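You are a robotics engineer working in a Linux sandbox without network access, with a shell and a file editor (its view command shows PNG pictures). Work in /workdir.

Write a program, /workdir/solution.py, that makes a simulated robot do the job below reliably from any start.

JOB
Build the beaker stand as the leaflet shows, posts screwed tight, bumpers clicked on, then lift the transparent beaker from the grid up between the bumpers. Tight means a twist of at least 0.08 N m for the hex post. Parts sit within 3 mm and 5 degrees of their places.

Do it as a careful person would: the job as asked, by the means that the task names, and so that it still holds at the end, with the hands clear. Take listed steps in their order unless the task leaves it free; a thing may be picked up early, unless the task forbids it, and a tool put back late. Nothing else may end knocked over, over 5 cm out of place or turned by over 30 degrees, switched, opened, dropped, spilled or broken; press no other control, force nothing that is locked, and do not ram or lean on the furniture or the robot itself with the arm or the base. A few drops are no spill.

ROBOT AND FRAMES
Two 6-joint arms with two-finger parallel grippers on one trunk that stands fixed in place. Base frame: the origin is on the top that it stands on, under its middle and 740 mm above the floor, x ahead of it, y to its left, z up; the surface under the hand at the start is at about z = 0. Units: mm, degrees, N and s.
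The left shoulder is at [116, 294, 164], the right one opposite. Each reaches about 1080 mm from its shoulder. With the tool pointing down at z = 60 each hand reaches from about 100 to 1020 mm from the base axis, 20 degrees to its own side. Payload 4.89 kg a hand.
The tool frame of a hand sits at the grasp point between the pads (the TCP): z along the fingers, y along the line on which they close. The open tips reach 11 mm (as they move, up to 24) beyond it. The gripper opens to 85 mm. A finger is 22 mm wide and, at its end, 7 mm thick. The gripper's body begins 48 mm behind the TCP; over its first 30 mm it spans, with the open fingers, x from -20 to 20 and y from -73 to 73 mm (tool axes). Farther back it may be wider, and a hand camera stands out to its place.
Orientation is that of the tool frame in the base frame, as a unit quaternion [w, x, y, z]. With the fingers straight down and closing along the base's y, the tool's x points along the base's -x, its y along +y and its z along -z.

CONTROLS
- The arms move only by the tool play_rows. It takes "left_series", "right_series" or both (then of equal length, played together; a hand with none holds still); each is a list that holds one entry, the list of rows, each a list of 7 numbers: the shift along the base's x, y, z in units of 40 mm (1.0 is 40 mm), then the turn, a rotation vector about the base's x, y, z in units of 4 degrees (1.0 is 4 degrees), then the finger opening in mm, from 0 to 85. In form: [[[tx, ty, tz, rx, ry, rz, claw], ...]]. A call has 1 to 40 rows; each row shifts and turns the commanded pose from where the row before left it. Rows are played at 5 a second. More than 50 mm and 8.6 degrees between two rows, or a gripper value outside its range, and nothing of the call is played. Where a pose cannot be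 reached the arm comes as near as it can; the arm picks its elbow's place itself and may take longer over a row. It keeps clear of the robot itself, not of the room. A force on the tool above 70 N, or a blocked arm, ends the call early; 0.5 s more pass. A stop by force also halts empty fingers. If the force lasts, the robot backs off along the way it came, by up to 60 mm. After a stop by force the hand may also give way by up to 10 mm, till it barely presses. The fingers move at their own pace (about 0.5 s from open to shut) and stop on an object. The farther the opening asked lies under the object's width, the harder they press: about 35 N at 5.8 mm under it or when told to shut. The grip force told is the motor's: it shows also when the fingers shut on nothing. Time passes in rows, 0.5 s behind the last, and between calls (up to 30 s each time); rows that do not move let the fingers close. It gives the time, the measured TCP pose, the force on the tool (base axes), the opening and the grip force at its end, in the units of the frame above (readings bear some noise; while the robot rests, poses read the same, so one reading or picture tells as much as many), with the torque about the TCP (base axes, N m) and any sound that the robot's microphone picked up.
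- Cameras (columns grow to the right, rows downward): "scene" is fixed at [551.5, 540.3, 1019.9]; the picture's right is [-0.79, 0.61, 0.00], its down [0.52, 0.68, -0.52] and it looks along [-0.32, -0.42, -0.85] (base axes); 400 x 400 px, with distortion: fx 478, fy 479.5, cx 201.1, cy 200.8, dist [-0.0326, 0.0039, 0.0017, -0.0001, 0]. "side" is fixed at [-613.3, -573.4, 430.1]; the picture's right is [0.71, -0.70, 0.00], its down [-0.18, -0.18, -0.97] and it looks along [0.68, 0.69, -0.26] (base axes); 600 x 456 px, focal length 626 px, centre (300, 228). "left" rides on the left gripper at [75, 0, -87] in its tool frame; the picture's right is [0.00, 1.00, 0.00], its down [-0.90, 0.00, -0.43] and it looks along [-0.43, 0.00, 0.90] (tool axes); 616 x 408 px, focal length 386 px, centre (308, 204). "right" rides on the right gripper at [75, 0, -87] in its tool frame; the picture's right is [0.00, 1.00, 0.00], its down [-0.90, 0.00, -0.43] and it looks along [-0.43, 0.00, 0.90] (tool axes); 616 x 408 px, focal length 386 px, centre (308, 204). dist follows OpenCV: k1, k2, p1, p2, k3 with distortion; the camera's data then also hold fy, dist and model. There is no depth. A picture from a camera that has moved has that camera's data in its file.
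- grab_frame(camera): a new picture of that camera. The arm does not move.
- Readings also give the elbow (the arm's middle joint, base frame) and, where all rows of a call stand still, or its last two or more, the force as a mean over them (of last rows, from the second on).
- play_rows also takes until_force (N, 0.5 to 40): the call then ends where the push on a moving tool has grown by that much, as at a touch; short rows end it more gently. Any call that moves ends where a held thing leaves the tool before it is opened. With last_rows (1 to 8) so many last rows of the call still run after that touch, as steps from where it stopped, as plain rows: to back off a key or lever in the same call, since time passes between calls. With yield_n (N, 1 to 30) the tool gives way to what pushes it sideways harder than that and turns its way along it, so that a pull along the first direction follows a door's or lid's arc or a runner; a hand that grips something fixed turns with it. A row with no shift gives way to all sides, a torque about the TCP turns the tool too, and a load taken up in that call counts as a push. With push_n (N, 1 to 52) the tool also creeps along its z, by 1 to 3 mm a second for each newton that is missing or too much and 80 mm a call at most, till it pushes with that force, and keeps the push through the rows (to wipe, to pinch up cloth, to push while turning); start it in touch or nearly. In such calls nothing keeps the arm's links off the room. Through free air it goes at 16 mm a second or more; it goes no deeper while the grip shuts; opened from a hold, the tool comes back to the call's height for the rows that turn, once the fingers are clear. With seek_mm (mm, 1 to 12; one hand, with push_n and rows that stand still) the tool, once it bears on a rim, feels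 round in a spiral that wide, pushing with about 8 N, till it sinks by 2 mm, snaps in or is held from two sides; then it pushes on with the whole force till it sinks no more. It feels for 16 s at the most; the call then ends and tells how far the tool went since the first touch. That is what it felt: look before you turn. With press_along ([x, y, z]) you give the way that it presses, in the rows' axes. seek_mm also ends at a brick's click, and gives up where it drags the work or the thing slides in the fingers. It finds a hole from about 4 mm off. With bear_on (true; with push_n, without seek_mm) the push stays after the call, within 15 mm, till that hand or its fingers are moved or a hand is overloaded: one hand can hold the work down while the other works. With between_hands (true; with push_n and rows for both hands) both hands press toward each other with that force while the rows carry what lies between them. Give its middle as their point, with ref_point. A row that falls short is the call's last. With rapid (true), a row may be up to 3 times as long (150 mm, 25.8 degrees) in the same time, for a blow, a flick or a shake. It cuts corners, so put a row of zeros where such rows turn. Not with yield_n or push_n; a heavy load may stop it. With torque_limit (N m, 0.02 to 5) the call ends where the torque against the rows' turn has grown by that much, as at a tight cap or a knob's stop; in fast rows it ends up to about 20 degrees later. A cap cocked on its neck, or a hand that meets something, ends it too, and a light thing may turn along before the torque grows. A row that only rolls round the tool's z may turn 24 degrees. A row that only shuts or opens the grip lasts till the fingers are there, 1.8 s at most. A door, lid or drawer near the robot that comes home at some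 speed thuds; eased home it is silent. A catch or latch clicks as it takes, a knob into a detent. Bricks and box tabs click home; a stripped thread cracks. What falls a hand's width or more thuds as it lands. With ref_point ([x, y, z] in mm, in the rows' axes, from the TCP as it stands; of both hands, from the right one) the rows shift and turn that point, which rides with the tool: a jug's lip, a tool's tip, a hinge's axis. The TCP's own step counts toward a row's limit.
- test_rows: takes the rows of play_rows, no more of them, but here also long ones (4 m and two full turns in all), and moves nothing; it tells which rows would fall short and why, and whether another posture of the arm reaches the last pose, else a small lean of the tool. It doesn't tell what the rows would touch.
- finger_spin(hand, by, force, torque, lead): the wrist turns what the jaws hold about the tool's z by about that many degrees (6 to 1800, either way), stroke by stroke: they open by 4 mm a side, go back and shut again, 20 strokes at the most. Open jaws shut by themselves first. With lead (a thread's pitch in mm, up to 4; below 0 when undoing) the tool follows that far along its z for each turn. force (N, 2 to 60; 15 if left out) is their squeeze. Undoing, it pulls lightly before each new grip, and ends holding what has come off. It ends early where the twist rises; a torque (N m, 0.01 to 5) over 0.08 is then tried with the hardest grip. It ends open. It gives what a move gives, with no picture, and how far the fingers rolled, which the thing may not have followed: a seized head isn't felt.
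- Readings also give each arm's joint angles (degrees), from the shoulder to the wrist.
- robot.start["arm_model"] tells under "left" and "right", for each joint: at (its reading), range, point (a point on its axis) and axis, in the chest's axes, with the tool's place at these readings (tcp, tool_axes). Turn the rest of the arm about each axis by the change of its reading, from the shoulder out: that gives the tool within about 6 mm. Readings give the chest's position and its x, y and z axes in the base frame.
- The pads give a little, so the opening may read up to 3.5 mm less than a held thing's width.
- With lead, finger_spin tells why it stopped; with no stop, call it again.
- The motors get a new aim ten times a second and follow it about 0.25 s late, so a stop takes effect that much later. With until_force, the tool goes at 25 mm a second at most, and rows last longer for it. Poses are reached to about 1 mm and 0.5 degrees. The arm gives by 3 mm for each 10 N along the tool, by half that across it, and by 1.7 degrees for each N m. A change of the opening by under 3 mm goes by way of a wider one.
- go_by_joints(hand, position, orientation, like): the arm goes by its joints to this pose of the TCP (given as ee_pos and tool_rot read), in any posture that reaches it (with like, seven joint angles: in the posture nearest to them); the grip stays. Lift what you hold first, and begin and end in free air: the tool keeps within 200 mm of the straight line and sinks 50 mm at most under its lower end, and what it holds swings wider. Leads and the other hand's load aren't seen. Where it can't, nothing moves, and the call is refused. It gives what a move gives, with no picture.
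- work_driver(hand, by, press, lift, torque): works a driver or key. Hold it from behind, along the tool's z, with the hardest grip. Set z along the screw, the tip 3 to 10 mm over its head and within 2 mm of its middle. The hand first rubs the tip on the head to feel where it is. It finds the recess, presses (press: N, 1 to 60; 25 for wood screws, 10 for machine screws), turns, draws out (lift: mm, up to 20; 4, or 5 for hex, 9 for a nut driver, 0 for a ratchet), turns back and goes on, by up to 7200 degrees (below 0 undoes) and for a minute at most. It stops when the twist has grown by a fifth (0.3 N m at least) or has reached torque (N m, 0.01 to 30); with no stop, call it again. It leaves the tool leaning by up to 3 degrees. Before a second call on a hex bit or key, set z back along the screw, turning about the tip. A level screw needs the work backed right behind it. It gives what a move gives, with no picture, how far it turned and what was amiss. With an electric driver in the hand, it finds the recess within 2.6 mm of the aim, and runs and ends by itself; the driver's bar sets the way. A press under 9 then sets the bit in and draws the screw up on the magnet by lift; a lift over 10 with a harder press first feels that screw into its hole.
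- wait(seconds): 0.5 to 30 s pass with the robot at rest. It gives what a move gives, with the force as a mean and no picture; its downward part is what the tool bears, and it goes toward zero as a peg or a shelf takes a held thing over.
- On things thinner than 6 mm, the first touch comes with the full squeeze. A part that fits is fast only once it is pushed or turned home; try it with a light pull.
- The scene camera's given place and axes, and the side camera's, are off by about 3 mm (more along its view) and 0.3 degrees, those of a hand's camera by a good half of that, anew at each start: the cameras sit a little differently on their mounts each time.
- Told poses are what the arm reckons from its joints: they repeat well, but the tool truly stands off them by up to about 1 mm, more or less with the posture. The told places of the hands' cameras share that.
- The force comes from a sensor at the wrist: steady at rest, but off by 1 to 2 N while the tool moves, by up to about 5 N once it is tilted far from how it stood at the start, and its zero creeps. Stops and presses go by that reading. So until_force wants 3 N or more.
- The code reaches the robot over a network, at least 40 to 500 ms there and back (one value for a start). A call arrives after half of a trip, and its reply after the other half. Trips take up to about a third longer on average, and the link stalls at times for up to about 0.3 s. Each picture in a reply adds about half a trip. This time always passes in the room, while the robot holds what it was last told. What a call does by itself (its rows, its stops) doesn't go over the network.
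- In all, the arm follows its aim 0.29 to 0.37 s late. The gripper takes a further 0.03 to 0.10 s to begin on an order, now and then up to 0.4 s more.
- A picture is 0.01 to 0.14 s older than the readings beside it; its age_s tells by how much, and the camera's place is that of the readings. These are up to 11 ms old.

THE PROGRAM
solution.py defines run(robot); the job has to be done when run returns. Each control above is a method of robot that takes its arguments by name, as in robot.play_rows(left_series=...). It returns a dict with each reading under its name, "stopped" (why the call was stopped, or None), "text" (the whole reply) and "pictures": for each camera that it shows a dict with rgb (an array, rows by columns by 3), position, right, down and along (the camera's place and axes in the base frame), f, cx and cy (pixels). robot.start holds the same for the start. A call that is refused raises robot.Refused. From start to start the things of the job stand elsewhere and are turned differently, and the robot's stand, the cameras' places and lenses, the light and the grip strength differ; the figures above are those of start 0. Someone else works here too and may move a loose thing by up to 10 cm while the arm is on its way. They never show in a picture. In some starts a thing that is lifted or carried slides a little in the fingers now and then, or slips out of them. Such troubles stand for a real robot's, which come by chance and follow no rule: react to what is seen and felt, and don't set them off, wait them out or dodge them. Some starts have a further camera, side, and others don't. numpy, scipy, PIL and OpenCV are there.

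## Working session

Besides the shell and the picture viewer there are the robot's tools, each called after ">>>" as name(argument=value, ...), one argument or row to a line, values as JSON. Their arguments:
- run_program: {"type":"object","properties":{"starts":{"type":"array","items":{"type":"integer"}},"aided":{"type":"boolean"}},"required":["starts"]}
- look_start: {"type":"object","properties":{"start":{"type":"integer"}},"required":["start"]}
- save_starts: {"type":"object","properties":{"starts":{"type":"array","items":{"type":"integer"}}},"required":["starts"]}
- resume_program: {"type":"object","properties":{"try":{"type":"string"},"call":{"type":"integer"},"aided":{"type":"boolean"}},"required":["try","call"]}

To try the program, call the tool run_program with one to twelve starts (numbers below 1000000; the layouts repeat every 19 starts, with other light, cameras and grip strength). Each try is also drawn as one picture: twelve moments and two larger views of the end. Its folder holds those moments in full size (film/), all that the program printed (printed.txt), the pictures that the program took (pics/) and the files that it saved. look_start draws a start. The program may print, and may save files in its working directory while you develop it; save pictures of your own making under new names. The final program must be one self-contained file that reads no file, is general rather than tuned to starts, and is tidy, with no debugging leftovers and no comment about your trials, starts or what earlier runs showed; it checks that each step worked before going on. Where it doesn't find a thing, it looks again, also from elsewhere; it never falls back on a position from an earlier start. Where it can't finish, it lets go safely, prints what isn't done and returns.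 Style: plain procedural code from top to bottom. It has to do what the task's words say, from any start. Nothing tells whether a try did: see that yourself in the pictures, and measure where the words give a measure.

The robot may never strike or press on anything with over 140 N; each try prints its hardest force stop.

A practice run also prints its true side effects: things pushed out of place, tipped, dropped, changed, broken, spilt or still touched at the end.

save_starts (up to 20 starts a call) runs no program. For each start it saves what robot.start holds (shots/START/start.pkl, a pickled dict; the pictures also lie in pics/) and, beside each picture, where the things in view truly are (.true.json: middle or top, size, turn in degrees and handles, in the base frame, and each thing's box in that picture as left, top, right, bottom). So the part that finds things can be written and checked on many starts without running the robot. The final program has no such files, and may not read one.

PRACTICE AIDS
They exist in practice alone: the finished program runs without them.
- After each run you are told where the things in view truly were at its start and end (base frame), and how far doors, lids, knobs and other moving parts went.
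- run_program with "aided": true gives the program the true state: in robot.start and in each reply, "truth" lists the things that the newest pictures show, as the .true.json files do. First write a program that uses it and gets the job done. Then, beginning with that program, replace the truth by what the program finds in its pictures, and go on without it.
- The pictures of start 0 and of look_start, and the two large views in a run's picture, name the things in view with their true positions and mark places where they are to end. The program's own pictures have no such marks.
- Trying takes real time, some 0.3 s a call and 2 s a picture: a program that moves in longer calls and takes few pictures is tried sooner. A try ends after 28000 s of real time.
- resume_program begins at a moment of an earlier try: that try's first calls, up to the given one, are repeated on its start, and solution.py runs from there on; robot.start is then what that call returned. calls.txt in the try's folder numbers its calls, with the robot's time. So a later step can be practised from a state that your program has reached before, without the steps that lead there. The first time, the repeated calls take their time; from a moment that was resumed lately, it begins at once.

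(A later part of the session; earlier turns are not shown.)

```bash
cd /workdir; cat src/h_room.py src/i_look.py
```

```text
# ------------------------------------------------------- room for the hands

def drum(radius, low, high, step=5.0):
    """Points on the side and the top of an upright cylinder."""
    def ring(r):
        angles = np.linspace(0, 2 * np.pi, int(2 * np.pi * r / step) + 1, endpoint=False)
        return r * np.column_stack([np.cos(angles), np.sin(angles)])

    side = [lifted(ring(radius), z) for z in np.linspace(low, high, int((high - low) / step) + 2)]
    return np.vstack(side + [lifted(ring(r), high) for r in np.arange(0, radius - 1, step)])


def block(*spans, step=6.0):
    return grid(*(np.linspace(low, high, int(np.ceil((high - low) / step)) + 1) for low, high in spans))


# Level faces are drawn this much too low, since finger tips may come closer to them.
FLOOR_GRACE = 3.0
DECK_BULK = np.vstack([block((-70, 70), (-70, 70), (-FLOOR_GRACE, -FLOOR_GRACE))]
                      + [block((x, x), (-TAB_HALF, TAB_HALF), (0, TAB_HIGH)) for x in (-68.5, 68.5)])
BULK = {
    "hex post": np.vstack([drum(10.5, 0, 60), drum(4, 60, 76)]),
    "spacer": np.vstack([drum(9, 0, 60), drum(4, 60, 69)]),
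    "bumper": drum(8.2, 0, 21),
    "plain deck": DECK_BULK,
    "pinned deck": np.vstack([DECK_BULK] + [drum(3, 0, 13) + pin for pin in lifted(PINS)]),
    "beaker": np.vstack([drum(39, 0, 82), drum(10, 0, 48) + HANDLE_FOOT]),
}
PLATE_BULK = np.vstack([block((-83, 83), (-197, 83), (-FLOOR_GRACE, -FLOOR_GRACE)),
                        block((-33, 33), (-195, -130), (0, 18))]
                       + [drum(3, 0, 12) + corner for corner in lifted(CORNERS)])
ARM_BASE = np.array([60.0, 420.0])
ROBOT_BULK = np.vstack([drum(52, 0, 100, 8), drum(28, 100, 500, 12)]
                       + [drum(82, 0, 240, 12) + lifted(ARM_BASE * (1, side)) for side in (-1, 1)])


def bulk(part):
    return placed(part["frame"], BULK[part["kind"]])


def obstacles(but=None):
    """Points on all that is known to stand on the table."""
    plate = [placed(frame, PLATE_BULK) for frame in stand.values()][:1]
    parts = fitted + [part for kind in STEPS for part in likely(kind)]
    return np.vstack([ROBOT_BULK, table.get("fixed", ROBOT_BULK[:1])] + plate
                     + [bulk(part) for part in parts if part is not but])


def outside(*excesses):
    """The distance to a box or cylinder, from how far a point exceeds each of its bounds."""
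    return np.sqrt(sum(np.maximum(each, 0) ** 2 for each in excesses)) + np.minimum(np.max(excesses, axis=0), 0)


def hand_gap(hand, pose, opening, points):
    """How near the fingers, gripper, camera and wrist come to the points; 0 if they touch the table."""
    depths, halves, _, outers = np.array(finger_sections(opening)[::-1]).T
    wrist = pose[0] - 242 * pose[1][:, 2]
    across = arm_normal(hand, *pose)
    bend = wrist - 100 * unit(np.cross(pose[1][:, 2], across))
    balls = [(placed(pose, (80, 0, -97)), 30), (placed(pose, (45, 0, -120)), 28),
             (wrist, 58), (bend, 58), (bend + SIDE[hand] * 127 * across, 62)]
    lowest = min(placed(pose, grid((-11, 11), (-outers[-1], outers[-1]), depths[-1:]))[:, 2].min(),
                 *(middle[2] - radius - 10 for middle, radius in balls))
    if lowest < 0:
        return 0.0
    points = points[points[:, 2] > lowest - 30]
    x, y, z = within(pose, points[np.linalg.norm(points - pose[0], axis=1) < 190]).T
    fingers = outside(np.abs(x) - np.interp(z, depths, halves), np.abs(y) - np.interp(z, depths, outers),
                      np.maximum(z - depths[-1], depths[0] - z))
    gaps = [fingers, outside(np.hypot(x, y) - 40, z - depths[0])]
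    points = points[np.hypot(*(np.abs(points[:, :2]) - ARM_BASE).T) > 85]     # the arms mind their bases
    gaps += [np.linalg.norm(points[points[:, 2] > middle[2] - radius - 30] - middle, axis=1) - radius
             for middle, radius in balls]
    return np.concatenate(gaps).min(initial=30)


def way_gap(hand, poses, opening, points, tree):
    """How near the hand and its load come to the points, and to the height of loose parts."""
    gap = 30.0
    for start, end in zip(poses, poses[1:]):
        for pose in poses_between(hand, start, end, 25, 12):
            gap = min(gap, hand_gap(hand, pose, opening, points))
            lowest = placed(pose, 25 * UP)[2]
            if hand in held:
                load = placed(joined(pose, held[hand]["frame"]), BULK[held[hand]["kind"]][::3])
                gap = min(gap, tree.query(np.vstack([load, load - 22 * UP]), distance_upper_bound=30)[0].min())
                lowest = min(lowest, load[:, 2].min())
            if apart(start[0], end[0]) > 20:
                gap = min(gap, lowest - 80)
    return gap


def route(robot, hand, end, opening):
    """The lowest way up, across and down to the pose that is in reach and keeps clear of
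    everything, else the roomiest; None if there is none."""
    start, points = tool(hand), obstacles()
    tree, top, narrow = cKDTree(points), max(start[0][2], end[0][2]), []
    for z in [*np.arange(top, max(top + 1, 430), 25), *np.arange(start[0][2], top, 25)[::-1]]:
        first, last = (at_height(start[0], z), start[1]), (at_height(end[0], z), end[1])
        middle = np.array([400.0, SIDE[hand] * 80, z])
        for via in ([], [(last[0], first[1])], [(first[0], last[1])], [(middle, first[1]), (middle, last[1])]):
            way = [first, *via, last]
            if all(abs(wrist_roll(hand, *pose)) < 170 for pose in via):
                gap = way_gap(hand, way, max(opening, readings[hand + "_opening"]), points, tree)
                if gap >= 18 and in_reach(robot, hand, way + [end]):
                    return way + [end]
                if 5 < gap < 18:
                    narrow.append((gap - z / 100, way + [end]))
    narrow.sort(key=lambda option: -option[0])
    return next((way for _, way in narrow[:8] if in_reach(robot, hand, way)), None)


def travel(robot, hand, end, opening=0.0):
    """Takes the hand to the pose and tells whether there was a way."""
    way = route(robot, hand, end, opening)
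    if way is not None:
        jaws[hand] = opening
        move(robot, hand, way, *((15, 4) if hand in held and held[hand]["kind"] not in SMALL else (40, 8)))
    return way is not None


def park(robot, hand):
    pose = np.array([380.0, SIDE[hand] * 600, 380.0]), DOWN
    if np.linalg.norm(tool(hand)[0] - pose[0]) > 10 and not travel(robot, hand, pose, jaws[hand]):
        raise Trouble(f"the {hand} hand finds no way aside")


def roomy_holds(hand, options, openings, points):
    """Of the options (pose, cost), the poses that the hand can come down to and rise from,
    the roomiest and cheapest first."""
    rated, middle = [], options[0][0][0]
    points = points[np.linalg.norm(points - middle, axis=1) < 560]
    for pose, cost in sorted(options, key=lambda option: option[1]):
        if sum(worth > 14 - cost for worth, _ in rated) >= 12:
            break
        roll = abs(wrist_roll(hand, *pose))
        gap = 14.0 if roll < 165 else 0.0
        for by, opening in ((0, openings[1]), *((by, openings[0]) for by in (0, 25, 50, 80))):
            if gap > 3:
                gap = min(gap, hand_gap(hand, raised(pose, by), opening, points))
        if gap > 3:
            rated.append((gap - cost - roll / 100, pose))
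    return [pose for _, pose in sorted(rated, key=lambda option: -option[0])]


def best_hold(robot, hand, options, openings, points):
    """The best of the roomy poses that is in reach; None if there is none."""
    poses = roomy_holds(hand, options, openings, points)
    for pose in poses[:8] + poses[8::max(1, len(poses) // 24)]:
        by_way = raised(pose, max(90, tool(hand)[0][2] - pose[0][2]))
        if in_reach(robot, hand, [by_way, pose]) or in_reach(robot, hand, [raised(pose, 90), pose]):
            return pose
    return None


# ------------------------------------------------------------ taking stock

# The score that a sighting must have to be noted at all.
LEAST = {"hex post": 0.2, "spacer": 0.22, "bumper": 0.27, "plain deck": 0.24, "pinned deck": 0.24, "beaker": 0.15}


def missing(kind):
    return len(STEPS[kind]["places"]) - sum(part["kind"] == kind for part in fitted)


def centre_of(part):
    return middle_of(part) if part["kind"] in SMALL else placed(part["frame"], 60 * UP * (part["kind"] == "beaker"))


def times_doubted(part):
    return sum(other["kind"] == part["kind"] and apart(centre_of(other), centre_of(part)) < 20 for other in doubts)


def likely(kind):
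    """The best sightings of loose parts of this kind: as many as are missing, and all very good ones."""
    parts = sorted((part for part in loose if part["kind"] == kind),
                   key=lambda part: 0.05 * min(times_doubted(part), 2) - part["score"])
    return [part for k, part in enumerate(parts)
            if k < missing(kind) or (missing(kind) and part["score"] > LEAST[kind] + 0.13)]


def view_from(robot, hand, pose):
    """The picture from this pose, as a list of one; empty if the hand cannot get there."""
    reached = in_reach(robot, hand, [pose]) and travel(robot, hand, pose, OPEN)
    return [look(robot, hand)] if reached else []


def find_stand(robot):
    """Finds the base plate and sets each hand's camera and reckoning by it."""
    for x, y in ((380, -40), (320, 40), (320, -140), (400, 60), (400, -140), (380, 180), (380, -260)):
        views = view_from(robot, "left", camera_pose([x, y, 0], 420, 0))
        frame = plate_in(views[0], (x - 50, y)) if views else None
        if frame is not None:
            break
    else:
        raise Trouble("the base plate is nowhere to be seen")
    for hand in HANDS:
        park(robot, OTHER[hand])
        views = []
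        for yaw, lean in ((0, 0), (80, 0), (-80, 0), (-80, 25), (0, 25), (80, 25)):
            views += view_from(robot, hand, camera_pose(placed(frame, [0, -10, 0]), 265, yaw, lean))
        calibrate(hand, views, frame)


def map_table(views):
    """Notes where the table is bare, where parts may lie, the wall behind, and a bank where something
    large stands beyond the stand: leaning back if it is pale like the leaflet, else upright like a bin."""
    cells = lifted(mesh(np.arange(20, 800, 8.0), np.arange(-760, 760, 8.0)))
    green, pale = (np.array([sample(view["colours"][name], project(view, cells)) for view in views])
                   for name in ("table", "steel"))
    seen = (green[..., 1] > 0.9).sum(axis=0)
    bare = green[..., 0].sum(axis=0) > 0.6 * np.maximum(seen, 1)
    wide = cv2.morphologyEx(bare.astype(np.uint8), cv2.MORPH_OPEN, np.ones((5, 5), np.uint8)) > 0
    low, high = cells[wide].min(axis=0), cells[wide].max(axis=0)
    inside = (cells[..., 0] <= high[0]) & (cells[..., 1] >= low[1]) & (cells[..., 1] <= high[1])
    covered = inside & (seen > 0) & (green[..., 0].max(axis=0) < 0.5) & (cells[..., 0] > stand["left"][0][0] + 115)
    for deck in loose:
        covered &= np.abs(within(deck["frame"], cells)[..., :2]).max(axis=-1) > 85
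    covered = cv2.morphologyEx(covered.astype(np.uint8), cv2.MORPH_OPEN, np.ones((5, 5), np.uint8))
    count, labels = cv2.connectedComponents(covered)
    points = [block((high[0] + 30, high[0] + 30), (-700, 700), (0, 600), step=20)]
    for label in range(1, count):
        own = labels == label
        depth = 8.0 * np.cumsum(own, axis=0)
        if pale[..., 0].sum(axis=0)[own].sum() > 0.5 * seen[own].sum() and own.any(axis=0).sum() > 20:
            points.append((cells + np.minimum(1.75 * depth, 270)[..., None] * UP)[own])
        else:
            points += [cells[own & (depth < 120)] + z * UP for z in range(10, 140, 20)]
    table.update(bare=cells[bare & inside], taken=cells[~(bare & inside)], fixed=np.vstack(points),
                 open=cKDTree(cells[inside & (np.cumsum(covered, axis=0) == 0)][:, :2]))


def on_table(points):
    return table["open"].query(points[..., :2])[0] < 8 if "open" in table else points[..., 0] > 0


def sightings(views, middle, reach, kind):
    """What in the views looks like a part of this kind within reach of the middle."""
    if kind in DECKS:
        heights = [18.0] + [PLATE_TOP + 63 * k for k in (1, 2) if apart(middle, stand["left"][0]) < reach + 70]
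        return find_decks(views, middle, reach + 100, heights)
    spots = grid(*(np.arange(at - reach, at + reach, 2.5) for at in middle[:2]))
    spots = spots[(np.linalg.norm(spots - middle[:2], axis=1) < reach + 15) & on_table(spots)]
    spots = spots[np.any([shown(view, lifted(spots, 20)) for view in views], axis=0)]
    if not len(spots):
        return []
    decks = [part["frame"][0] for part in loose + fitted if part["kind"] in DECKS]
    floors = [0.0, 6.0, PLATE_TOP] + [deck[2] for deck in decks if apart(deck, middle) < reach + 70]
    if kind == "beaker":
        return find_beaker(views, spots, floors + [31.0])
    return find_parts(views, kind, spots, floors, 10 if reach > 300 else 5)


def take_stock(views, middle, reach, kinds=tuple(STEPS)):
    """Replaces what is known of the loose parts within reach of the middle by what the views show."""
    def is_outdated(part):
        return (part["kind"] in kinds and apart(centre_of(part), middle) < reach
                and sum(shown(view, centre_of(part)) for view in views) >= 2)

    def is_built_in(part):
        built = [ROBOT_BULK] + [bulk(other) for other in fitted if other["kind"] in SMALL]
        if part["kind"] in DECKS:
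            return any(other["kind"] in DECKS and np.linalg.norm(other["frame"][0] - part["frame"][0]) < 8
                       for other in fitted)
        return part["kind"] in SMALL and np.median(cKDTree(np.vstack(built)).query(axis_points(part))[0]) < 11.5

    wanted = [kind for kind in kinds if missing(kind)]
    if all(kind in wanted for kind in DECKS):
        wanted.remove(DECKS[0])
    found = [part for kind in wanted for part in sightings(views, middle, reach, kind)
             if part["score"] > LEAST[part["kind"]] and missing(part["kind"]) and not is_built_in(part)
             and apart(centre_of(part), middle) < reach and on_table(centre_of(part))]
    single = [part["kind"] for part in found if part["kind"] not in SMALL]
    parts = found + [part for part in loose
                     if missing(part["kind"]) and part["kind"] not in single and not is_outdated(part)]
    loose[:] = [part for part in parts if part["kind"] not in SMALL] + distinct(
        [part for part in parts if part["kind"] in SMALL])


def survey(robot):
    """Looks over the whole table; each further time from other places and at another angle."""
    table["surveys"] = table.get("surveys", -1) + 1
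    yaw, lean, shift = ((0, 0, 0), (30, 10, 30), (-30, 10, -30))[table["surveys"] % 3]
    views, middle = [], stand["left"][0]
    for hand, lanes in (("right", (-170, -340)), ("left", (360, 170, -20))):
        park(robot, OTHER[hand])
        for k, y in enumerate(lanes):
            for x in np.linspace(170, middle[0] + 125, 3)[::(-1) ** k]:
                views += view_from(robot, hand, camera_pose([x + shift, middle[1] + y + shift, 0], 400, yaw, lean))
    take_stock(views, middle, 620, DECKS)
    if "fixed" not in table:
        map_table(views)
    take_stock(views, middle, 620, SMALL + ("beaker",))


def views_around(robot, hand, target, distance, count=3):
    """Pictures of the target from sides as different as the room around it allows."""
    park(robot, OTHER[hand])
    points, options = obstacles(), []
    screens = cKDTree(np.vstack([ROBOT_BULK] + [bulk(part) for part in fitted]))
    for yaw in range(0, 360, 15):
        for further in range(0, 160, 40):
            pose = camera_pose(target, distance + further, yaw, CAMERA_LEAN)
            if abs(wrist_roll(hand, *pose)) < 165 and hand_gap(hand, pose, OPEN, points) > 20:
                sight = np.linspace(target, placed(pose, CAMERA_AT), 60)[8:]
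                worth = (1 - further / 300) * (1.0 if screens.query(sight)[0].min() > 9 else 0.1)
                options.append((worth, yaw, pose))
                break
    chosen = []
    while options and len(chosen) < count:
        worth = [each * min([110 - abs(wrapped(yaw)) / 20] + [abs(wrapped(yaw - other)) for other, _ in chosen])
                 for each, yaw, _ in options]
        _, yaw, pose = options.pop(int(np.argmax(worth)))
        if in_reach(robot, hand, [pose]):
            chosen.append((yaw, pose))
    poses = sorted((pose for _, pose in chosen), key=lambda pose: wrist_roll(hand, *pose))
    views = [look(robot, hand) for pose in poses[::-1 if wrist_roll(hand, *tool(hand)) > 0 else 1]
             if travel(robot, hand, pose, OPEN)]
    if len(views) < 2:
        raise Trouble(f"the {hand} hand finds no place to look from")
    return views


def matcher(views, kind, in_hand=False):
    """The function that scores poses of such a part in the views."""
    if kind in SMALL:
        return lambda origins, rots, layer: outline_match(views, kind, origins, rots, layer)
    match = deck_match if kind in DECKS else rim_match if in_hand else beaker_match
    return lambda origins, rots, layer: match(views, origins, rots, layer)


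def resighted(match, part, spread, pivot=(0, 0, 0)):
    """The part where it scores best, after changes like the rows of the spread."""
    frame, _ = best_pose(lambda o, r: match(o, r, "soft"), part["frame"], spread, pivot, 6, 100)
    frame, score = best_pose(lambda o, r: match(o, r, "sharp"), frame, spread / 3, pivot, 8, 100)
    return dict(part, frame=frame, score=score)
```

```bash
cd /workdir; cat src/j_work.py; cat dev/hook.py; cat dev/show.sh dev.sh
```

```text
# --------------------------------------------------------------- picking up

WIDTH = {"hex post": 19.0, "spacer": 18.0, "bumper": 16.5, "plain deck": 3.0, "pinned deck": 3.0, "beaker": 20.0}


def is_fallen(part):
    return part["kind"] in SMALL and not is_upright(part)


def in_hand(hand):
    """The held part, in the base frame."""
    return dict(held[hand], frame=joined(tool(hand), held[hand]["frame"]))


def spins(kind):
    return range(30, 390, 60) if kind == "hex post" else range(0, 360, 15)


def standing_grips(kind):
    """Tool poses in a small part's frame that take it from its tip, each with a cost."""
    pads = ((13.0, 0.0),) if kind == "bumper" else ((24.0, 0.0), (39.0, 4.0))
    for spin, pitch, aside in grid(spins(kind), (0, -12, 12, -24, 24, -36, 36), (0, -6, 6)):
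        rot = yawed(spin) @ turn([0, pitch, 0]) @ DOWN
        for pad, cost in pads:
            middle = (pad + abs(pitch) / 8) * UP + aside * yawed(spin)[:, 0]
            yield (middle - 15 * rot[:, 2], rot), cost + abs(pitch) / 4 + abs(aside) / 2


def lying_grips(kind):
    """Tool poses in the frame of a lying part, x down, that take it from above near its foot."""
    spots = (-3.5,) if kind == "bumper" else (13.0, 3.0)
    for flip, pitch, roll, deep, along in grid((0, 180), (0, -15, 15, -30, 30), (0, -12, 12), (6.5, 3.5), spots):
        rot = yawed(roll) @ turn([0, 90 + pitch, 0]) @ yawed(flip)
        cost = abs(pitch) / 4 + abs(roll) / 4 + 6.5 - deep + (spots[0] - along) / 3
        yield (along * UP - (25 - deep) * rot[:, 2], rot), cost


def grips(part):
    """The tool poses that take hold of the part, each with a cost."""
    kind, frame = part["kind"], part["frame"]
    if kind in DECKS:
        local = [((yawed(side) @ [DECK_HALF - TAB_THICK / 2, along, 26.0], yawed(side + flip) @ DOWN), abs(along) / 3)
                 for side, flip, along in grid((0, 180), (-90, 90), (0, -14, 14))]
    elif kind == "beaker":
        local = [((HANDLE_FOOT + 20 * UP, yawed(flip) @ DOWN), cost) for flip, cost in ((180, 0), (0, 10))]
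    elif is_upright(part):
        local = standing_grips(kind)
    else:
        frame, local = (frame[0], along_axes(frame[1][:, 2])), lying_grips(kind)
    return [(joined(frame, pose), cost) for pose, cost in local]


def take_hold(robot, hand, part, opening):
    """Shuts the fingers on the part and checks that it is between them."""
    width = set_jaws(robot, hand, 0)
    if not 0.8 * WIDTH[part["kind"]] - 1 < width < WIDTH[part["kind"]] + 4:
        set_jaws(robot, hand, opening)
        raise Trouble(f"the fingers did not shut on the {part['kind']}")
    origin, rot = joined(inverse(tool(hand)), part["frame"])
    if part["kind"] in SMALL:
        axis = unit(rot[:, 2] * [1, 0, 1])
        origin, rot = origin * [1, 0, 1], turn(np.degrees(np.cross(rot[:, 2], axis))) @ rot
    held[hand] = dict(kind=part["kind"], frame=(origin, rot), width=width, place=place_of(part),
                      sideways=part["kind"] in SMALL and rot[2, 2] > -0.7)


def grasp(robot, hand, part):
    """Takes hold of a loose part, after a last look from above it. Tells whether there was room."""
    kind = part["kind"]
    opening = WIDTH[kind] + 16
    park(robot, OTHER[hand])
    grip = best_hold(robot, hand, grips(part), (opening, WIDTH[kind]), obstacles(but=part))
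    if grip is None or not travel(robot, hand, raised(grip, 85 if kind in SMALL else 70), opening):
        return False
    again = resighted(matcher([look(robot, hand)], kind), part, 1.5 * np.eye(6)[[0, 1, 5]],
                      within(part["frame"], centre_of(part)))
    shift = centre_of(again) - centre_of(part)
    if again["score"] < 0.6 * LEAST[kind] or np.linalg.norm(shift) > 5:
        raise Trouble(f"the {kind} is no longer where it was seen")
    grip = grip[0] + shift / 2, grip[1]
    move(robot, hand, [raised(grip, 65), grip], step=5, until_force=6)
    take_hold(robot, hand, dict(part, frame=(part["frame"][0] + shift / 2, part["frame"][1])), opening)
    loose[:] = [other for other in loose if other is not part]
    return True


def check_hold(robot, hand):
    """Looks at the held part and notes how far it has slid down and, if it hangs to one side, turned."""
    pose, part = tool(hand), in_hand(hand)
    match = matcher([look(robot, hand)], part["kind"], in_hand=True)
    lopsided = part["kind"] not in SMALL or part["sideways"]
    pads = placed(pose, 15 * UP)
    aside, rise, angle = grid((-0.5, 0, 0.5), np.arange(-40, 16, 1.0), range(-24, 25, 2) if lopsided else (0,)).T
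    turns = Rotation.from_rotvec(angle[:, None] * pose[1][:, 1], degrees=True).as_matrix()
    origins = pads + turns @ (part["frame"][0] - pads) + rise[:, None] * UP
    rots = turns @ part["frame"][1]
    scores = sum(match(origins + aside[:, None] * pose[1][:, 1], rots, layer) for layer in ("soft", "sharp"))
    k = np.argmax(scores - np.abs(rise) / 1000 - np.abs(angle) / 150)
    if scores[k] > 0.2:
        part["frame"] = origins[k], rots[k]
        if part["kind"] not in SMALL:
            spread = np.kron(np.eye(2), pose[1].T) * np.array([0.6, 0.3, 0.6, 0.5, 0.6, 0.6])[:, None]
            part = resighted(match, part, spread, within(part["frame"], pads))
        held[hand]["frame"] = joined(inverse(pose), part["frame"])


def hand_over(robot, hand):
    """Passes a part that was picked up lying to the other hand, which takes it from its tip."""
    taker, kind = OTHER[hand], held[hand]["kind"]
    axis, own = unit([0, -SIDE[hand], 1]), held[hand]["frame"][1][:, 2]
    rots = [Rotation.align_vectors([axis, (sense, 0, 0)], [own, (0, 1, 0)])[0].as_matrix() for sense in (-1, 1)]
    meeting = np.array([stand[hand][0][0] + 60, 0, 250])
    if not travel(robot, hand, (meeting, min(rots, key=lambda rot: rot[2, 2]))):
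        raise Trouble("the hands find no way to each other")
    check_hold(robot, hand)
    part = in_hand(hand)
    beyond = 34.0 if kind == "bumper" else 54.0
    grip = max((joined(part["frame"], (beyond * UP, yawed(spin) @ DOWN)) for spin in spins(kind)),
               key=lambda pose: pose[1][:, 0] @ tool(hand)[1][:, 2])
    opening = WIDTH[kind] + 16
    set_jaws(robot, taker, opening)
    move(robot, taker, [raised(backed(grip, 200), 40), backed(grip, 70)])
    again = resighted(matcher([look(robot, taker)], kind), part, np.eye(6)[:3])
    grip = grip[0] + again["frame"][0] - part["frame"][0], grip[1]
    move(robot, taker, [backed(grip, 65), grip], step=4, until_force=5)
    take_hold(robot, taker, again, opening)
    let_go(robot, hand)
    move(robot, hand, [backed(tool(hand), 120)], step=15)
    park(robot, hand)
    return taker


def place_of(part):
    """The free place on the stand where the part already sits; None if it sits on none."""
    kind, (origin, rot) = part["kind"], joined(inverse(stand["left"]), part["frame"])
    step = STEPS[kind]
    turned = kind in SMALL or min(abs(wrapped(heading(rot[:, 0]) - angle)) for angle in step["turns"]) < 3
    low = -2.5 < origin[2] - step["height"] < (6 if kind == "hex post" else 3)
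    level = tilt(rot[:, 2]) < (4 if kind in SMALL else 1.5)
    return next((place for place in free_places(kind)
                 if turned and low and level and apart(origin, place) < 3 and kind != "beaker"), None)


def free_places(kind):
    return [place for place in STEPS[kind]["places"]
            if not any(part["kind"] == kind and (part["place"] == place).all() for part in fitted)]


def fetch(robot, part):
    """Takes a close look at the part and picks it up, upright. Returns the hand that holds it."""
    kind, least = part["kind"], LEAST[part["kind"]] + (0 if times_doubted(part) else 0.05)
    for _ in range(3):
        spot = centre_of(part)
        hands = HANDS if kind == "beaker" or spot[1] > (stand["left"][0][1] - 40) / 2 else HANDS[::-1]
        hands = hands[::-1] if times_doubted(part) % 3 == 2 and abs(spot[1]) < 200 else hands
        views = views_around(robot, hands[0], spot, 230 if kind in SMALL else 280)
        loose[:] = [other for other in loose if other is not part]
        take_stock(views, spot, 130)
        near = [other for other in loose
                if other["kind"] == kind and other["score"] > least and apart(centre_of(other), spot) < 130]
        if not near:
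            raise Trouble(f"a closer look shows no {kind} there")
        part = min(near, key=lambda other: apart(centre_of(other), spot))
        if apart(centre_of(part), spot) < 25:
            break
    hand = next((hand for hand in hands if grasp(robot, hand, part)), None)
    if hand is None:
        raise Trouble(f"there is no room to take hold of the {kind}")
    if held[hand]["place"] is None:
        move(robot, hand, [raised(tool(hand), 25)], step=6)
    return hand_over(robot, hand) if held[hand]["sideways"] else hand


# -------------------------------------------------------------- setting down

def lower(robot, hand, briskly, slowly):
    """Goes down by these two stretches, or until the hand meets something."""
    steps = [3] * round(briskly / 3) + [1] * round(slowly)
    return play(robot, hand, [[0, 0, -step / 40, 0, 0, 0, 0] for step in steps], until_force=4)


def let_go(robot, hand):
    set_jaws(robot, hand, held.pop(hand)["width"] + 12)


def hover_over(robot, hand, goals, height):
    """Carries the held part to that height over one of the goal frames and returns that frame;
    None if the hand has no room at any of them."""
    width, points = held[hand]["width"], obstacles()
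    points = points[np.linalg.norm(points[:, :2] - goals[0][0][:2], axis=1) > 6]
    poses = [joined(goal, inverse(held[hand]["frame"])) for goal in goals]
    pose = best_hold(robot, hand, [(pose, 0) for pose in poses], (width + 12, width), points)
    if pose is None or not travel(robot, hand, raised(pose, height)):
        return None
    goal = next(goal for goal, each in zip(goals, poses) if each is pose)
    check_hold(robot, hand)
    move(robot, hand, [raised(joined(goal, inverse(held[hand]["frame"])), height)], step=8, degrees=3)
    return goal


def put_aside(robot, hand):
    """Sets the held part down on a bare stretch of the table, on the hand's own side."""
    kind, spots = held[hand]["kind"], table["bare"]
    reach = np.linalg.norm(spots[:, :2] - ARM_BASE * (1, SIDE[hand]), axis=1)
    spots = spots[(spots[:, 0] > 160) & (SIDE[hand] * spots[:, 1] > -100) & (reach > 260) & (reach < 680)]
    room = np.minimum(cKDTree(obstacles()[:, :2]).query(spots[:, :2])[0], cKDTree(table["taken"]).query(spots)[0] + 20)
    worth = np.minimum(room, 70 if kind in SMALL else 120) - np.linalg.norm(spots - tool(hand)[0], axis=1) / 30
    rest = held[hand]["frame"][1] if held[hand]["sideways"] else np.eye(3)
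    if held[hand]["sideways"]:
        rest = turn([0, np.degrees(np.arctan(rest[2, 2] / rest[0, 2])), 0]) @ DOWN @ rest
    for _ in range(12):
        spot = spots[np.argmax(worth)]
        worth[np.linalg.norm(spots - spot, axis=1) < 40] = -np.inf
        spot = spot - UP * (BULK[kind] @ rest[2]).min()
        goal = hover_over(robot, hand, [(spot, yawed(angle) @ rest) for angle in range(0, 360, 30)], SLIDE + 5)
        if goal is not None:
            lower(robot, hand, SLIDE - 5, 25)
            loose.append(dict(kind=kind, frame=goal, score=0.5))
            let_go(robot, hand)
            move(robot, hand, [raised(tool(hand), 80)], step=15)
            return
    raise Trouble(f"there is no room to put the {kind} aside")


def goal_at(hand, kind, place, angle=0):
    origin, rot = joined(stand[hand], (lifted(place, STEPS[kind]["height"]), yawed(angle)))
    return origin + nudge[hand], rot


def seat(robot, hand, place):
    """Lowers the held part onto its place, feeling for the stud or the pins if it meets their ends.
    Tells whether it clicked."""
    kind = held[hand]["kind"]
    goals = [goal_at(hand, kind, place, angle) for angle in STEPS[kind]["turns"]]
    peg = STEPS[kind]["peg"]

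    def is_high():
        return in_hand(hand)["frame"][0][2] - goals[0][0][2] > (8.0 if kind == "hex post" else 5.0)

    for attempt in range(3):
        if hover_over(robot, hand, goals, peg + SLIDE) is None:
            raise Trouble(f"the {hand} hand has no room at the {kind}'s place")
        reply = lower(robot, hand, SLIDE - 5, peg + 12)
        touched, heard = reply["stopped"], reply["text"]
        if is_high():
            check_hold(robot, hand)
        if is_high() and kind != "beaker":
            heard += play(robot, hand, still(hand, 4), push_n=8, press_along=[0, 0, -1])["text"]
        if is_high() and (kind in SMALL or (kind in DECKS and attempt > 0)):
            heard += play(robot, hand, still(hand, 3), push_n=8, seek_mm=4, press_along=[0, 0, -1])["text"]
        if touched and not is_high():
            return "snap" in heard
        move(robot, hand, [raised(tool(hand), peg + 10)], step=6)
    raise Trouble(f"the {kind} does not go down onto its place")


def level_yaw(hand):
    """The tool's orientation with its lean taken out."""
    return yawed(lean_and_yaw(tool(hand)[1])[1]) @ DOWN


def screw_tight(robot, hand, foot):
    """Turns the hex post that stands on a stud between the open fingers until the twist rises."""
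    move(robot, hand, [(at_height(foot, PLATE_TOP + 56), level_yaw(hand))], step=3, degrees=3)
    for _ in range(3):
        reply = noted(robot.finger_spin(hand=hand, by=1260, force=15, torque=0.15, lead=1.25))
        jaws[hand] = reply[hand + "_opening"]
        if "twist" in reply["text"]:
            return True
    return False


def press_home(robot, hand, foot):
    """Presses on a bumper's head with shut fingers, so that it clicks if it has not yet."""
    top = foot + KINDS["bumper"]["length"] * UP
    move(robot, hand, [raised(tool(hand), 30), (top + 50 * UP, level_yaw(hand))], step=10, degrees=4)
    set_jaws(robot, hand, 0)
    lower(robot, hand, 12, 20)
    heard = play(robot, hand, still(hand, 5), push_n=15)["text"]
    return "snap" in heard or abs(tool(hand)[0][2] - tip_reach(0) - top[2] + 1) < 3


def fit(robot, hand):
    """Builds the held part into the stand."""
    kind, place, clicked = held[hand]["kind"], held[hand]["place"], False
    if place is None:
        about = cKDTree(np.vstack([ROBOT_BULK] + [bulk(part) for part in likely(kind)])[:, :2])
        place = max(free_places(kind), key=lambda place: min(about.query(goal_at(hand, kind, place)[0][:2])[0], 50))
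        clicked = seat(robot, hand, place)
    foot, rot = in_hand(hand)["frame"]
    goal = goal_at(hand, kind, place)[0]
    let_go(robot, hand)
    fast = True
    if kind == "hex post":
        fast = screw_tight(robot, hand, (foot + goal) / 2)
        nudge[hand] += fast * np.clip(at_height(tool(hand)[0] - goal, 0), -2, 2) / 2
    elif kind == "bumper" and not clicked:
        fast = press_home(robot, hand, goal)
    move(robot, hand, [raised(tool(hand), 75)], step=12)
    part = dict(kind=kind, frame=(goal, yawed(heading(rot[:, 0]))), place=place, score=0.5)
    (fitted if fast else loose).append(part)
    if not fast:
        raise Trouble(f"the {kind} is not fast")


def verify(robot, kind):
    """Looks at the parts of this kind on the stand. Those not seen in their places count as loose."""
    middle = placed(stand["left"], UP * (STEPS[kind]["height"] + 25))
    views = views_around(robot, "left", middle, 280 if kind == "beaker" else 250)
    for part in [part for part in fitted if part["kind"] == kind]:
        origin = goal_at("left", kind, part["place"])[0] - nudge["left"]
        rots = np.array([part["frame"][1] @ yawed(angle) for angle in range(0, 60 if kind == "hex post" else 1, 3)])
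        match = matcher(views, kind)
        rot = rots[np.argmax(match(np.tile(origin, (len(rots), 1)), rots, "sharp"))]
        spread = np.eye(6) if kind in DECKS else np.eye(6)[[0, 1, 2, 5]]
        seen = resighted(match, dict(part, frame=(origin, rot)), spread)
        offset = seen["frame"][0] - origin
        if seen["score"] < 0.6 * LEAST[kind] or np.abs(offset).max() > 2.5 or tilt(seen["frame"][1][:, 2]) > 1.5:
            fitted[:] = [other for other in fitted if other is not part]
            loose.append(dict(seen, score=0.5))
    if missing(kind):
        raise Trouble(f"a look at the stand does not show each {kind} in its place")


# ------------------------------------------------------------------ the job

def recover(robot):
    """After a mishap: draws the hands back and sets down what they hold."""
    for hand in sorted(HANDS, key=lambda hand: hand in held):
        for attempt in range(3):
            try:
                pose = tool(hand)
                if attempt == 0 and pose[0][2] < 370:
                    high = hand not in held and pose[0][2] > 220
                    play(robot, hand, rows_through(hand, [backed(pose, 70) if high else raised(pose, 70)], 10, 4))
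                if hand in held:
                    put_aside(robot, hand)
                elif OTHER[hand] in held:
                    park(robot, hand)
                break
            except (Trouble, robot.Refused) as trouble:
                print("While making room:", trouble)


def next_part(robot, kind):
    """The loose part of this kind to take next, after a new survey if none is well seen."""
    for surveys in range(3):
        parts = [part for part in likely(kind) if surveys or part["score"] > LEAST[kind] + 0.07]
        if parts:
            return min(parts, key=lambda part: (times_doubted(part), is_fallen(part),
                                                apart(centre_of(part), stand["left"][0])))
        survey(robot)
    raise Trouble(f"no {kind} is to be seen")


def hemmed_in(kind):
    """A loose part of a later step that the hands could no longer take once the stand has grown."""
    order = list(STEPS)
    for later in SMALL:
        grown = [bulk(dict(kind=each, frame=goal_at("left", each, place)))
                 for each in order[:order.index(later) + 1] for place in STEPS[each]["places"]]
        for part in likely(later) if order.index(later) > order.index(kind) else []:
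            if apart(centre_of(part), stand["left"][0]) < 170 and not times_doubted(part):
                points = np.vstack([obstacles(but=part)] + grown)
                if all(len(roomy_holds(hand, grips(part), (WIDTH[later] + 18, WIDTH[later]), points)) < 3
                       for hand in HANDS):
                    return part
    return None


def build(robot, kind):
    """Does one step of the leaflet, trying again after each mishap."""
    for _ in range(8 + 4 * missing(kind)):
        part = None
        try:
            if not missing(kind):
                return verify(robot, kind)
            part = hemmed_in(kind) or next_part(robot, kind)
            hand = fetch(robot, part)
            fit(robot, hand) if part["kind"] == kind else put_aside(robot, hand)
        except (Trouble, robot.Refused) as trouble:
            print("Trying again:", trouble)
            doubts.extend([part] if part else [])
            recover(robot)
    raise Trouble(f"too many tries with the {kind}")


def run(robot):
    noted(robot.start)
    try:
        for hand in HANDS:
            park(robot, hand)
        find_stand(robot)
        survey(robot)
        for kind in STEPS:
            build(robot, kind)
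        for hand in HANDS:
            park(robot, hand)
    except (Trouble, robot.Refused) as trouble:
        print("Stopped:", trouble)
        recover(robot)
    left = [f"{missing(kind)} x {kind}" for kind in STEPS if missing(kind)]
    print("Not done: " + ", ".join(left) if left else "The stand is built and the beaker stands on it.")


# ======================= dev logging =======================
import pickle, time, sys, traceback
np.set_printoptions(precision=1, suppress=True)
_LOG=[]; _CALLS=[0]; _STACK=[]
def _p(*a): print('[%d]'%_CALLS[0],*a,flush=True)
def _fmt(part):
    f=part['frame']; return '%s %s t%.0f y%.0f s%.2f'%(part['kind'],centre_of(part).round(1),tilt(f[1][:,2]),heading(f[1][:,0]),part.get('score',0))
class _R:
    def __init__(s,r): s.r=r; s.start=r.start; s.Refused=r.Refused
    def __getattr__(s,n):
        def f(**k):
            _CALLS[0]+=1
            r=getattr(s.r,n)(**k)
            if n=='grab_frame':
                h=k['camera']; pic=dict(r['pictures'][h]); pic['rgb']=cv2.imencode('.jpg',np.asarray(pic['rgb']),[cv2.IMWRITE_JPEG_QUALITY,97,cv2.IMWRITE_JPEG_SAMPLING_FACTOR,cv2.IMWRITE_JPEG_SAMPLING_FACTOR_444])[1]
                _LOG.append(dict(call=_CALLS[0],hand=h,pic=pic,truth=r.get('truth'),stack=list(_STACK),S={a:b for a,b in readings.items() if a not in('pictures','truth','text')},held=dict(held),fitted=list(fitted),loose=list(loose)))
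            elif n=='test_rows':
                if 'every row' not in r['text']: _p('  test:',r['text'].replace('\n',' | ')[:150])
            else:
                h='left' if 'left_series' in k or k.get('hand')=='left' else 'right'
                extra=[l[:70] for l in r['text'].split('\n') if l and not l.startswith(('clock','left_','right_','chest')) and 'joints allow' not in l]
                if extra: _p('  ',_STACK[-1:],h[0],r[h+'_ee_pos'],'F',r[h+'_force'],'o',r[h+'_opening'],extra)
            return r
        return f
def _wrap(name,before=None,after=None):
    g=globals()[name]
    def w(*a,**k):
        _STACK.append(name)
        try:
            if before: before(*a,**k)
            r=g(*a,**k)
            if after: after(r,*a,**k)
            return r
        finally: _STACK.pop()
    globals()[name]=w
def _held(hand):
    f=held[hand]['frame']; return '%s %s ax %s w%.1f'%(held[hand]['kind'],f[0],np.round(f[1][:,2],3).tolist(),held[hand]['width'])
def _tool(hand):
    p,R=tool(hand); l,y=lean_and_yaw(R); return '%s %s lean %s yaw %.0f'%(hand,p,l[:2],y)
def _state(*a,**k):
    _STATES[_CALLS[0]]=pickle.dumps(dict(mount=mount,stand=stand,table=table,loose=loose,fitted=fitted,held=held,jaws=jaws,nudge=nudge,doubts=doubts,arm=readings['arm_model']))
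_STATES={}
_wrap('find_stand',None,lambda r,robot:_p('stand',[(h,stand[h][0],round(heading(stand[h][1][:,0]),2)) for h in HANDS]))
_wrap('survey',lambda robot,*a:_p('SURVEY',a))
_wrap('take_stock',None,lambda r,views,middle,reach,*k:_p('stock cpu%.0f'%time.process_time(),'; '.join(_fmt(p) for p in loose if apart(centre_of(p),middle)<reach)))
_wrap('fetch',lambda robot,part:(_state(),_p('FETCH t%.0f'%readings['clock'],_fmt(part))))
_wrap('resighted',None,lambda r,views,part,*a:_p('  resighted',_STACK[-2],_fmt(r),'moved',centre_of(r)-centre_of(part)))
_wrap('take_hold',None,lambda r,robot,hand,*a:_p('  hold',_tool(hand),_held(hand)))
_wrap('seat',lambda robot,hand,place:_p('  seat',place),lambda r,robot,hand,place:_p('  seated',_tool(hand),'off',in_hand(hand)['frame'][0]-goal_at(hand,held[hand]['kind'],place)[0],r,'nudge',nudge[hand]))
for _n in ('views_around','grasp','park','hemmed_in','hand_over','put_aside','screw_tight','press_home','recover','lower','hover_over','verify','clear_the_way','set_down'):
    if _n in globals(): _wrap(_n,(lambda n:lambda *a,**k:_p('  '+n))(_n) if _n in('hand_over','put_aside','press_home','recover','verify') else None)
_NAMES={'hex post':'hex post','spacer':'brass spacer','bumper':'guide bumper','plain deck':'plain deck','pinned deck':'pinned deck','beaker':'small transparent beaker'}
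def _truth_held(r,robot,hand):
    T=_LOG[-1]['truth']
    if not T: return _p('  inhand slid',held[hand]['frame'][0]-_BEFORE[0])
    part=dict(held[hand],frame=joined(tool(hand),held[hand]['frame'])); c=centre_of(part)
    own=[t for t in T if t['name']==_NAMES[part['kind']]]
    if own:
        t=min(own,key=lambda t:np.linalg.norm(np.array(t['centre'])-c))
        _p('  inhand',_fmt(part),'slid',held[hand]['frame'][0]-_BEFORE[0],'truth-c',np.array(t['centre'])-c,'yaw',t['yaw'],'tilt',t['tilt'])
_BEFORE=[0]
_wrap('check_hold',lambda robot,hand:_BEFORE.__setitem__(0,held[hand]['frame'][0]),_truth_held)
_run=run
def run(robot):
    R=_R(robot)
    try:
        if 'RESUME' in globals():
            st=pickle.loads(RESUME); noted(robot.start); readings['arm_model']=st['arm']; _CALLS[0]=RESUME_AT
            for n in ('mount','stand','table','held','jaws','nudge'): globals()[n].update(st[n])
            loose[:]=st['loose']; fitted[:]=st['fitted']; doubts[:]=st['doubts']
            noted(R.wait(seconds=0.5))
            globals()['find_stand']=lambda r:None
            sv=survey
            def sv2(r): globals()['survey']=sv
            globals()['survey']=sv2
            bd=build; first=[1]
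            def bd2(r,k):
                if missing(k) or not first: first.clear(); bd(r,k)
            globals()['build']=bd2
            pk=park; n=[0]
            def park2(r,h):
                n[0]+=1
                if n[0]>2: pk(r,h)
            globals()['park']=park2
        _run(R)
    finally:
        pickle.dump(dict(log=_LOG,mount=mount,stand=stand,table=table,states=_STATES,arm=readings.get('arm_model')),open('log.pkl','wb'))
        print('cpu %.0f pictures %d calls %d'%(time.process_time(),len(_LOG),_CALLS[0]))
        print(' '*1400)
#!/bin/bash
# show.sh RUN [width]: compact log
grep -v '^$' /workdir/runs/$1/printed.txt | grep -v "^  \|Traceback" | sed -e "s/stopped in row \([0-9]*\) (\(left\|right\) hand): /r\1 /" -e "s/the force on the tool changed by as muc[h ]*[a-z ]*/touch/" -e 's/ hand would fall short//' | cut -c1-${2:-200}
#!/bin/bash
# dev.sh [RUN CALL]: solution.py = sources + logging hook (+ saved state to resume from)
cd /workdir; ./build.sh; cat dev/core.py dev/hook.py > solution.py
if [ -n "$1" ]; then python3 - "$1" "$2" <<'P'
import sys,pickle
D=pickle.load(open(f'/workdir/runs/{sys.argv[1]}/log.pkl','rb'))
import zlib,base64
open('/workdir/solution.py','a').write('\nimport zlib,base64\nRESUME=zlib.decompress(base64.b64decode(%r))\nRESUME_AT=%s\n'%(base64.b64encode(zlib.compress(D['states'][int(sys.argv[2])])),sys.argv[2]))
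P
fi
python3 -c "import ast;ast.parse(open('/workdir/solution.py').read())" && python3 -c "import runpy;runpy.run_path('/workdir/solution.py')"
```

```bash
cd /workdir; for s in 2 13; do echo "=== $s"; dev/show.sh 017_start$s 220 | grep -n -i "trying\|SURVEY\|verify\|While\|Stopped\|Not done\|built" | head -60; done
```

```text
=== 2
2:[58] SURVEY ()
21:[176]    ['screw_tight'] l [367.9, -50.7, 65.5] F [0.4, 0.2, -0.2] o 29.2 ['fingers rolled: 37.0', 'strokes: 2', 'stopped: the twist at the wrist rose to the torque asked for']
31:[206]    ['screw_tight'] l [368.7, 51.0, 65.1] F [-0.3, 0.5, 0.1] o 28.7 ['fingers rolled: 37.0', 'strokes: 2', 'stopped: the twist at the wrist rose to the torque asked for']
41:[236]    ['screw_tight'] l [266.9, -50.5, 65.1] F [-0.3, -0.4, -0.1] o 28.7 ['fingers rolled: 28.0', 'strokes: 2', 'stopped: the twist at the wrist rose to the torque asked for']
51:[266]    ['screw_tight'] l [267.1, 50.9, 65.1] F [0.0, -0.6, -0.1] o 28.7 ['fingers rolled: 37.0', 'strokes: 2', 'stopped: the twist at the wrist rose to the torque asked for']
52:[267]   verify
53:[279]   resighted verify hex post [368.7 -50.3  50.4] t0 y30 s0.37 moved [-0.2 -0.   0. ]
54:[279]   resighted verify hex post [368.6  51.5  50.5] t0 y31 s0.40 moved [-0.2  0.2  0.1]
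55:[279]   resighted verify hex post [266.9 -50.2  50.3] t0 y31 s0.37 moved [-0.3  0.1 -0.1]
56:[279]   resighted verify hex post [266.9  51.6  50.5] t0 y-29 s0.39 moved [-0.4  0.2  0.1]
69:[309]   verify
70:[321]   resighted verify plain deck [318.6  -0.1  75.8] t0 y180 s0.39 moved [ 0.5 -0.6  0.4]
103:[434]   verify
104:[446]   resighted verify spacer [369.1 -50.  109.8] t0 y-135 s0.40 moved [ 0.2  0.3 -0.1]
105:[446]   resighted verify spacer [369.1  51.9 109.8] t0 y-106 s0.41 moved [ 0.2  0.6 -0.1]
106:[446]   resighted verify spacer [267.4 -50.5 109.9] t0 y45 s0.46 moved [ 0.1 -0.2 -0. ]
107:[446]   resighted verify spacer [267.   51.  109.9] t0 y-77 s0.48 moved [-0.2 -0.3  0. ]
117:[475]   verify
118:[489]   resighted verify pinned deck [318.    0.8 138.9] t0 y-180 s0.50 moved [-0.1  0.3  0.5]
151:[605]   verify
152:[617]   resighted verify bumper [361.1   0.7 150. ] t0 y-31 s0.50 moved [ 1.1  0.2 -0.7]
153:[617]   resighted verify bumper [318.3  43.3 149.3] t0 y14 s0.51 moved [ 0.3  0.9 -1.4]
154:[617]   resighted verify bumper [318.5 -41.9 149.4] t0 y-1 s0.51 moved [ 0.5 -0.5 -1.3]
155:[617]   resighted verify bumper [275.8   0.5 149.6] t0 y-15 s0.53 moved [-0.4  0.  -1.1]
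165:[644]   verify
166:[656]   resighted verify beaker [316.2   0.8 199.5] t0 y47 s0.25 moved [-1.9  0.3  1.1]
167:The stand is built and the beaker stands on it.
=== 13
2:[58] SURVEY ()
14:[149]    ['screw_tight'] l [418.7, -51.2, 64.5] F [-0.2, -0.1, 0.5] o 29.3 ['fingers rolled: 38.0', 'strokes: 2', 'stopped: the twist at the wrist rose to the torque asked for']
24:[179]    ['screw_tight'] l [418.3, 50.5, 65.6] F [0.5, -0.2, -0.2] o 29.3 ['fingers rolled: 140.0', 'strokes: 3', 'stopped: the twist at the wrist rose to the torque asked for']
34:[209]    ['screw_tight'] l [317.7, -50.9, 65.6] F [0.3, 0.7, -0.3] o 29.3 ['fingers rolled: 28.0', 'strokes: 2', 'stopped: the twist at the wrist rose to the torque asked for']
45:[241]    ['screw_tight'] l [317.1, 50.7, 64.3] F [0.2, 0.3, 0.2] o 29.3 ['fingers rolled: 38.0', 'strokes: 2', 'stopped: the twist at the wrist rose to the torque asked for']
46:[242]   verify
47:[254]   resighted verify hex post [418.2 -50.7  50. ] t0 y-30 s0.39 moved [-0.  -0.1 -0. ]
48:[254]   resighted verify hex post [418.1  51.2  49.8] t0 y-149 s0.39 moved [-0.   0.1 -0.2]
49:[254]   resighted verify hex post [316.6 -50.8  49.9] t0 y-31 s0.40 moved [-0.  -0.  -0.1]
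50:[254]   resighted verify hex post [316.4  50.8  50. ] t0 y87 s0.40 moved [-0.1 -0.1 -0.1]
62:[283]   verify
63:[295]   resighted verify plain deck [368.2  -0.6  75.2] t0 y-180 s0.38 moved [ 0.8 -0.8  0.2]
101:[417]   verify
102:[431]   resighted verify spacer [418.1 -50.5 109.3] t0 y-135 s0.40 moved [-0.1  0.1 -0.2]
103:[431]   resighted verify spacer [316.8 -51.  109.3] t0 y-32 s0.43 moved [ 0.1 -0.3 -0.3]
104:[431]   resighted verify spacer [316.2  50.7 109.5] t0 y179 s0.44 moved [-0.3 -0.2 -0.1]
105:[431]   resighted verify spacer [417.8  50.9 109.5] t0 y-137 s0.43 moved [-0.3 -0.1  0. ]
109:Trying again: the fingers did not shut on the pinned deck
122:[493]   verify
123:[507]   resighted verify pinned deck [367.4   0.3 138.5] t0 y-0 s0.51 moved [-0.   0.1  0.5]
156:[621]   verify
157:[635]   resighted verify bumper [410.4   0.7 149.3] t0 y29 s0.48 moved [ 1.1  0.5 -1. ]
158:[635]   resighted verify bumper [367.6  43.  148.9] t0 y-0 s0.50 moved [ 0.2  0.9 -1.4]
159:[635]   resighted verify bumper [368. -42. 149.] t0 y14 s0.49 moved [ 0.5 -0.3 -1.3]
160:[635]   resighted verify bumper [325.1   0.3 149.2] t0 y14 s0.53 moved [-0.4  0.2 -1.1]
161:[635] SURVEY ()
173:[726]   verify
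174:[738]   resighted verify beaker [368.2   2.5 197.6] t0 y46 s0.24 moved [ 0.8  2.3 -0.4]
175:The stand is built and the beaker stands on it.
```

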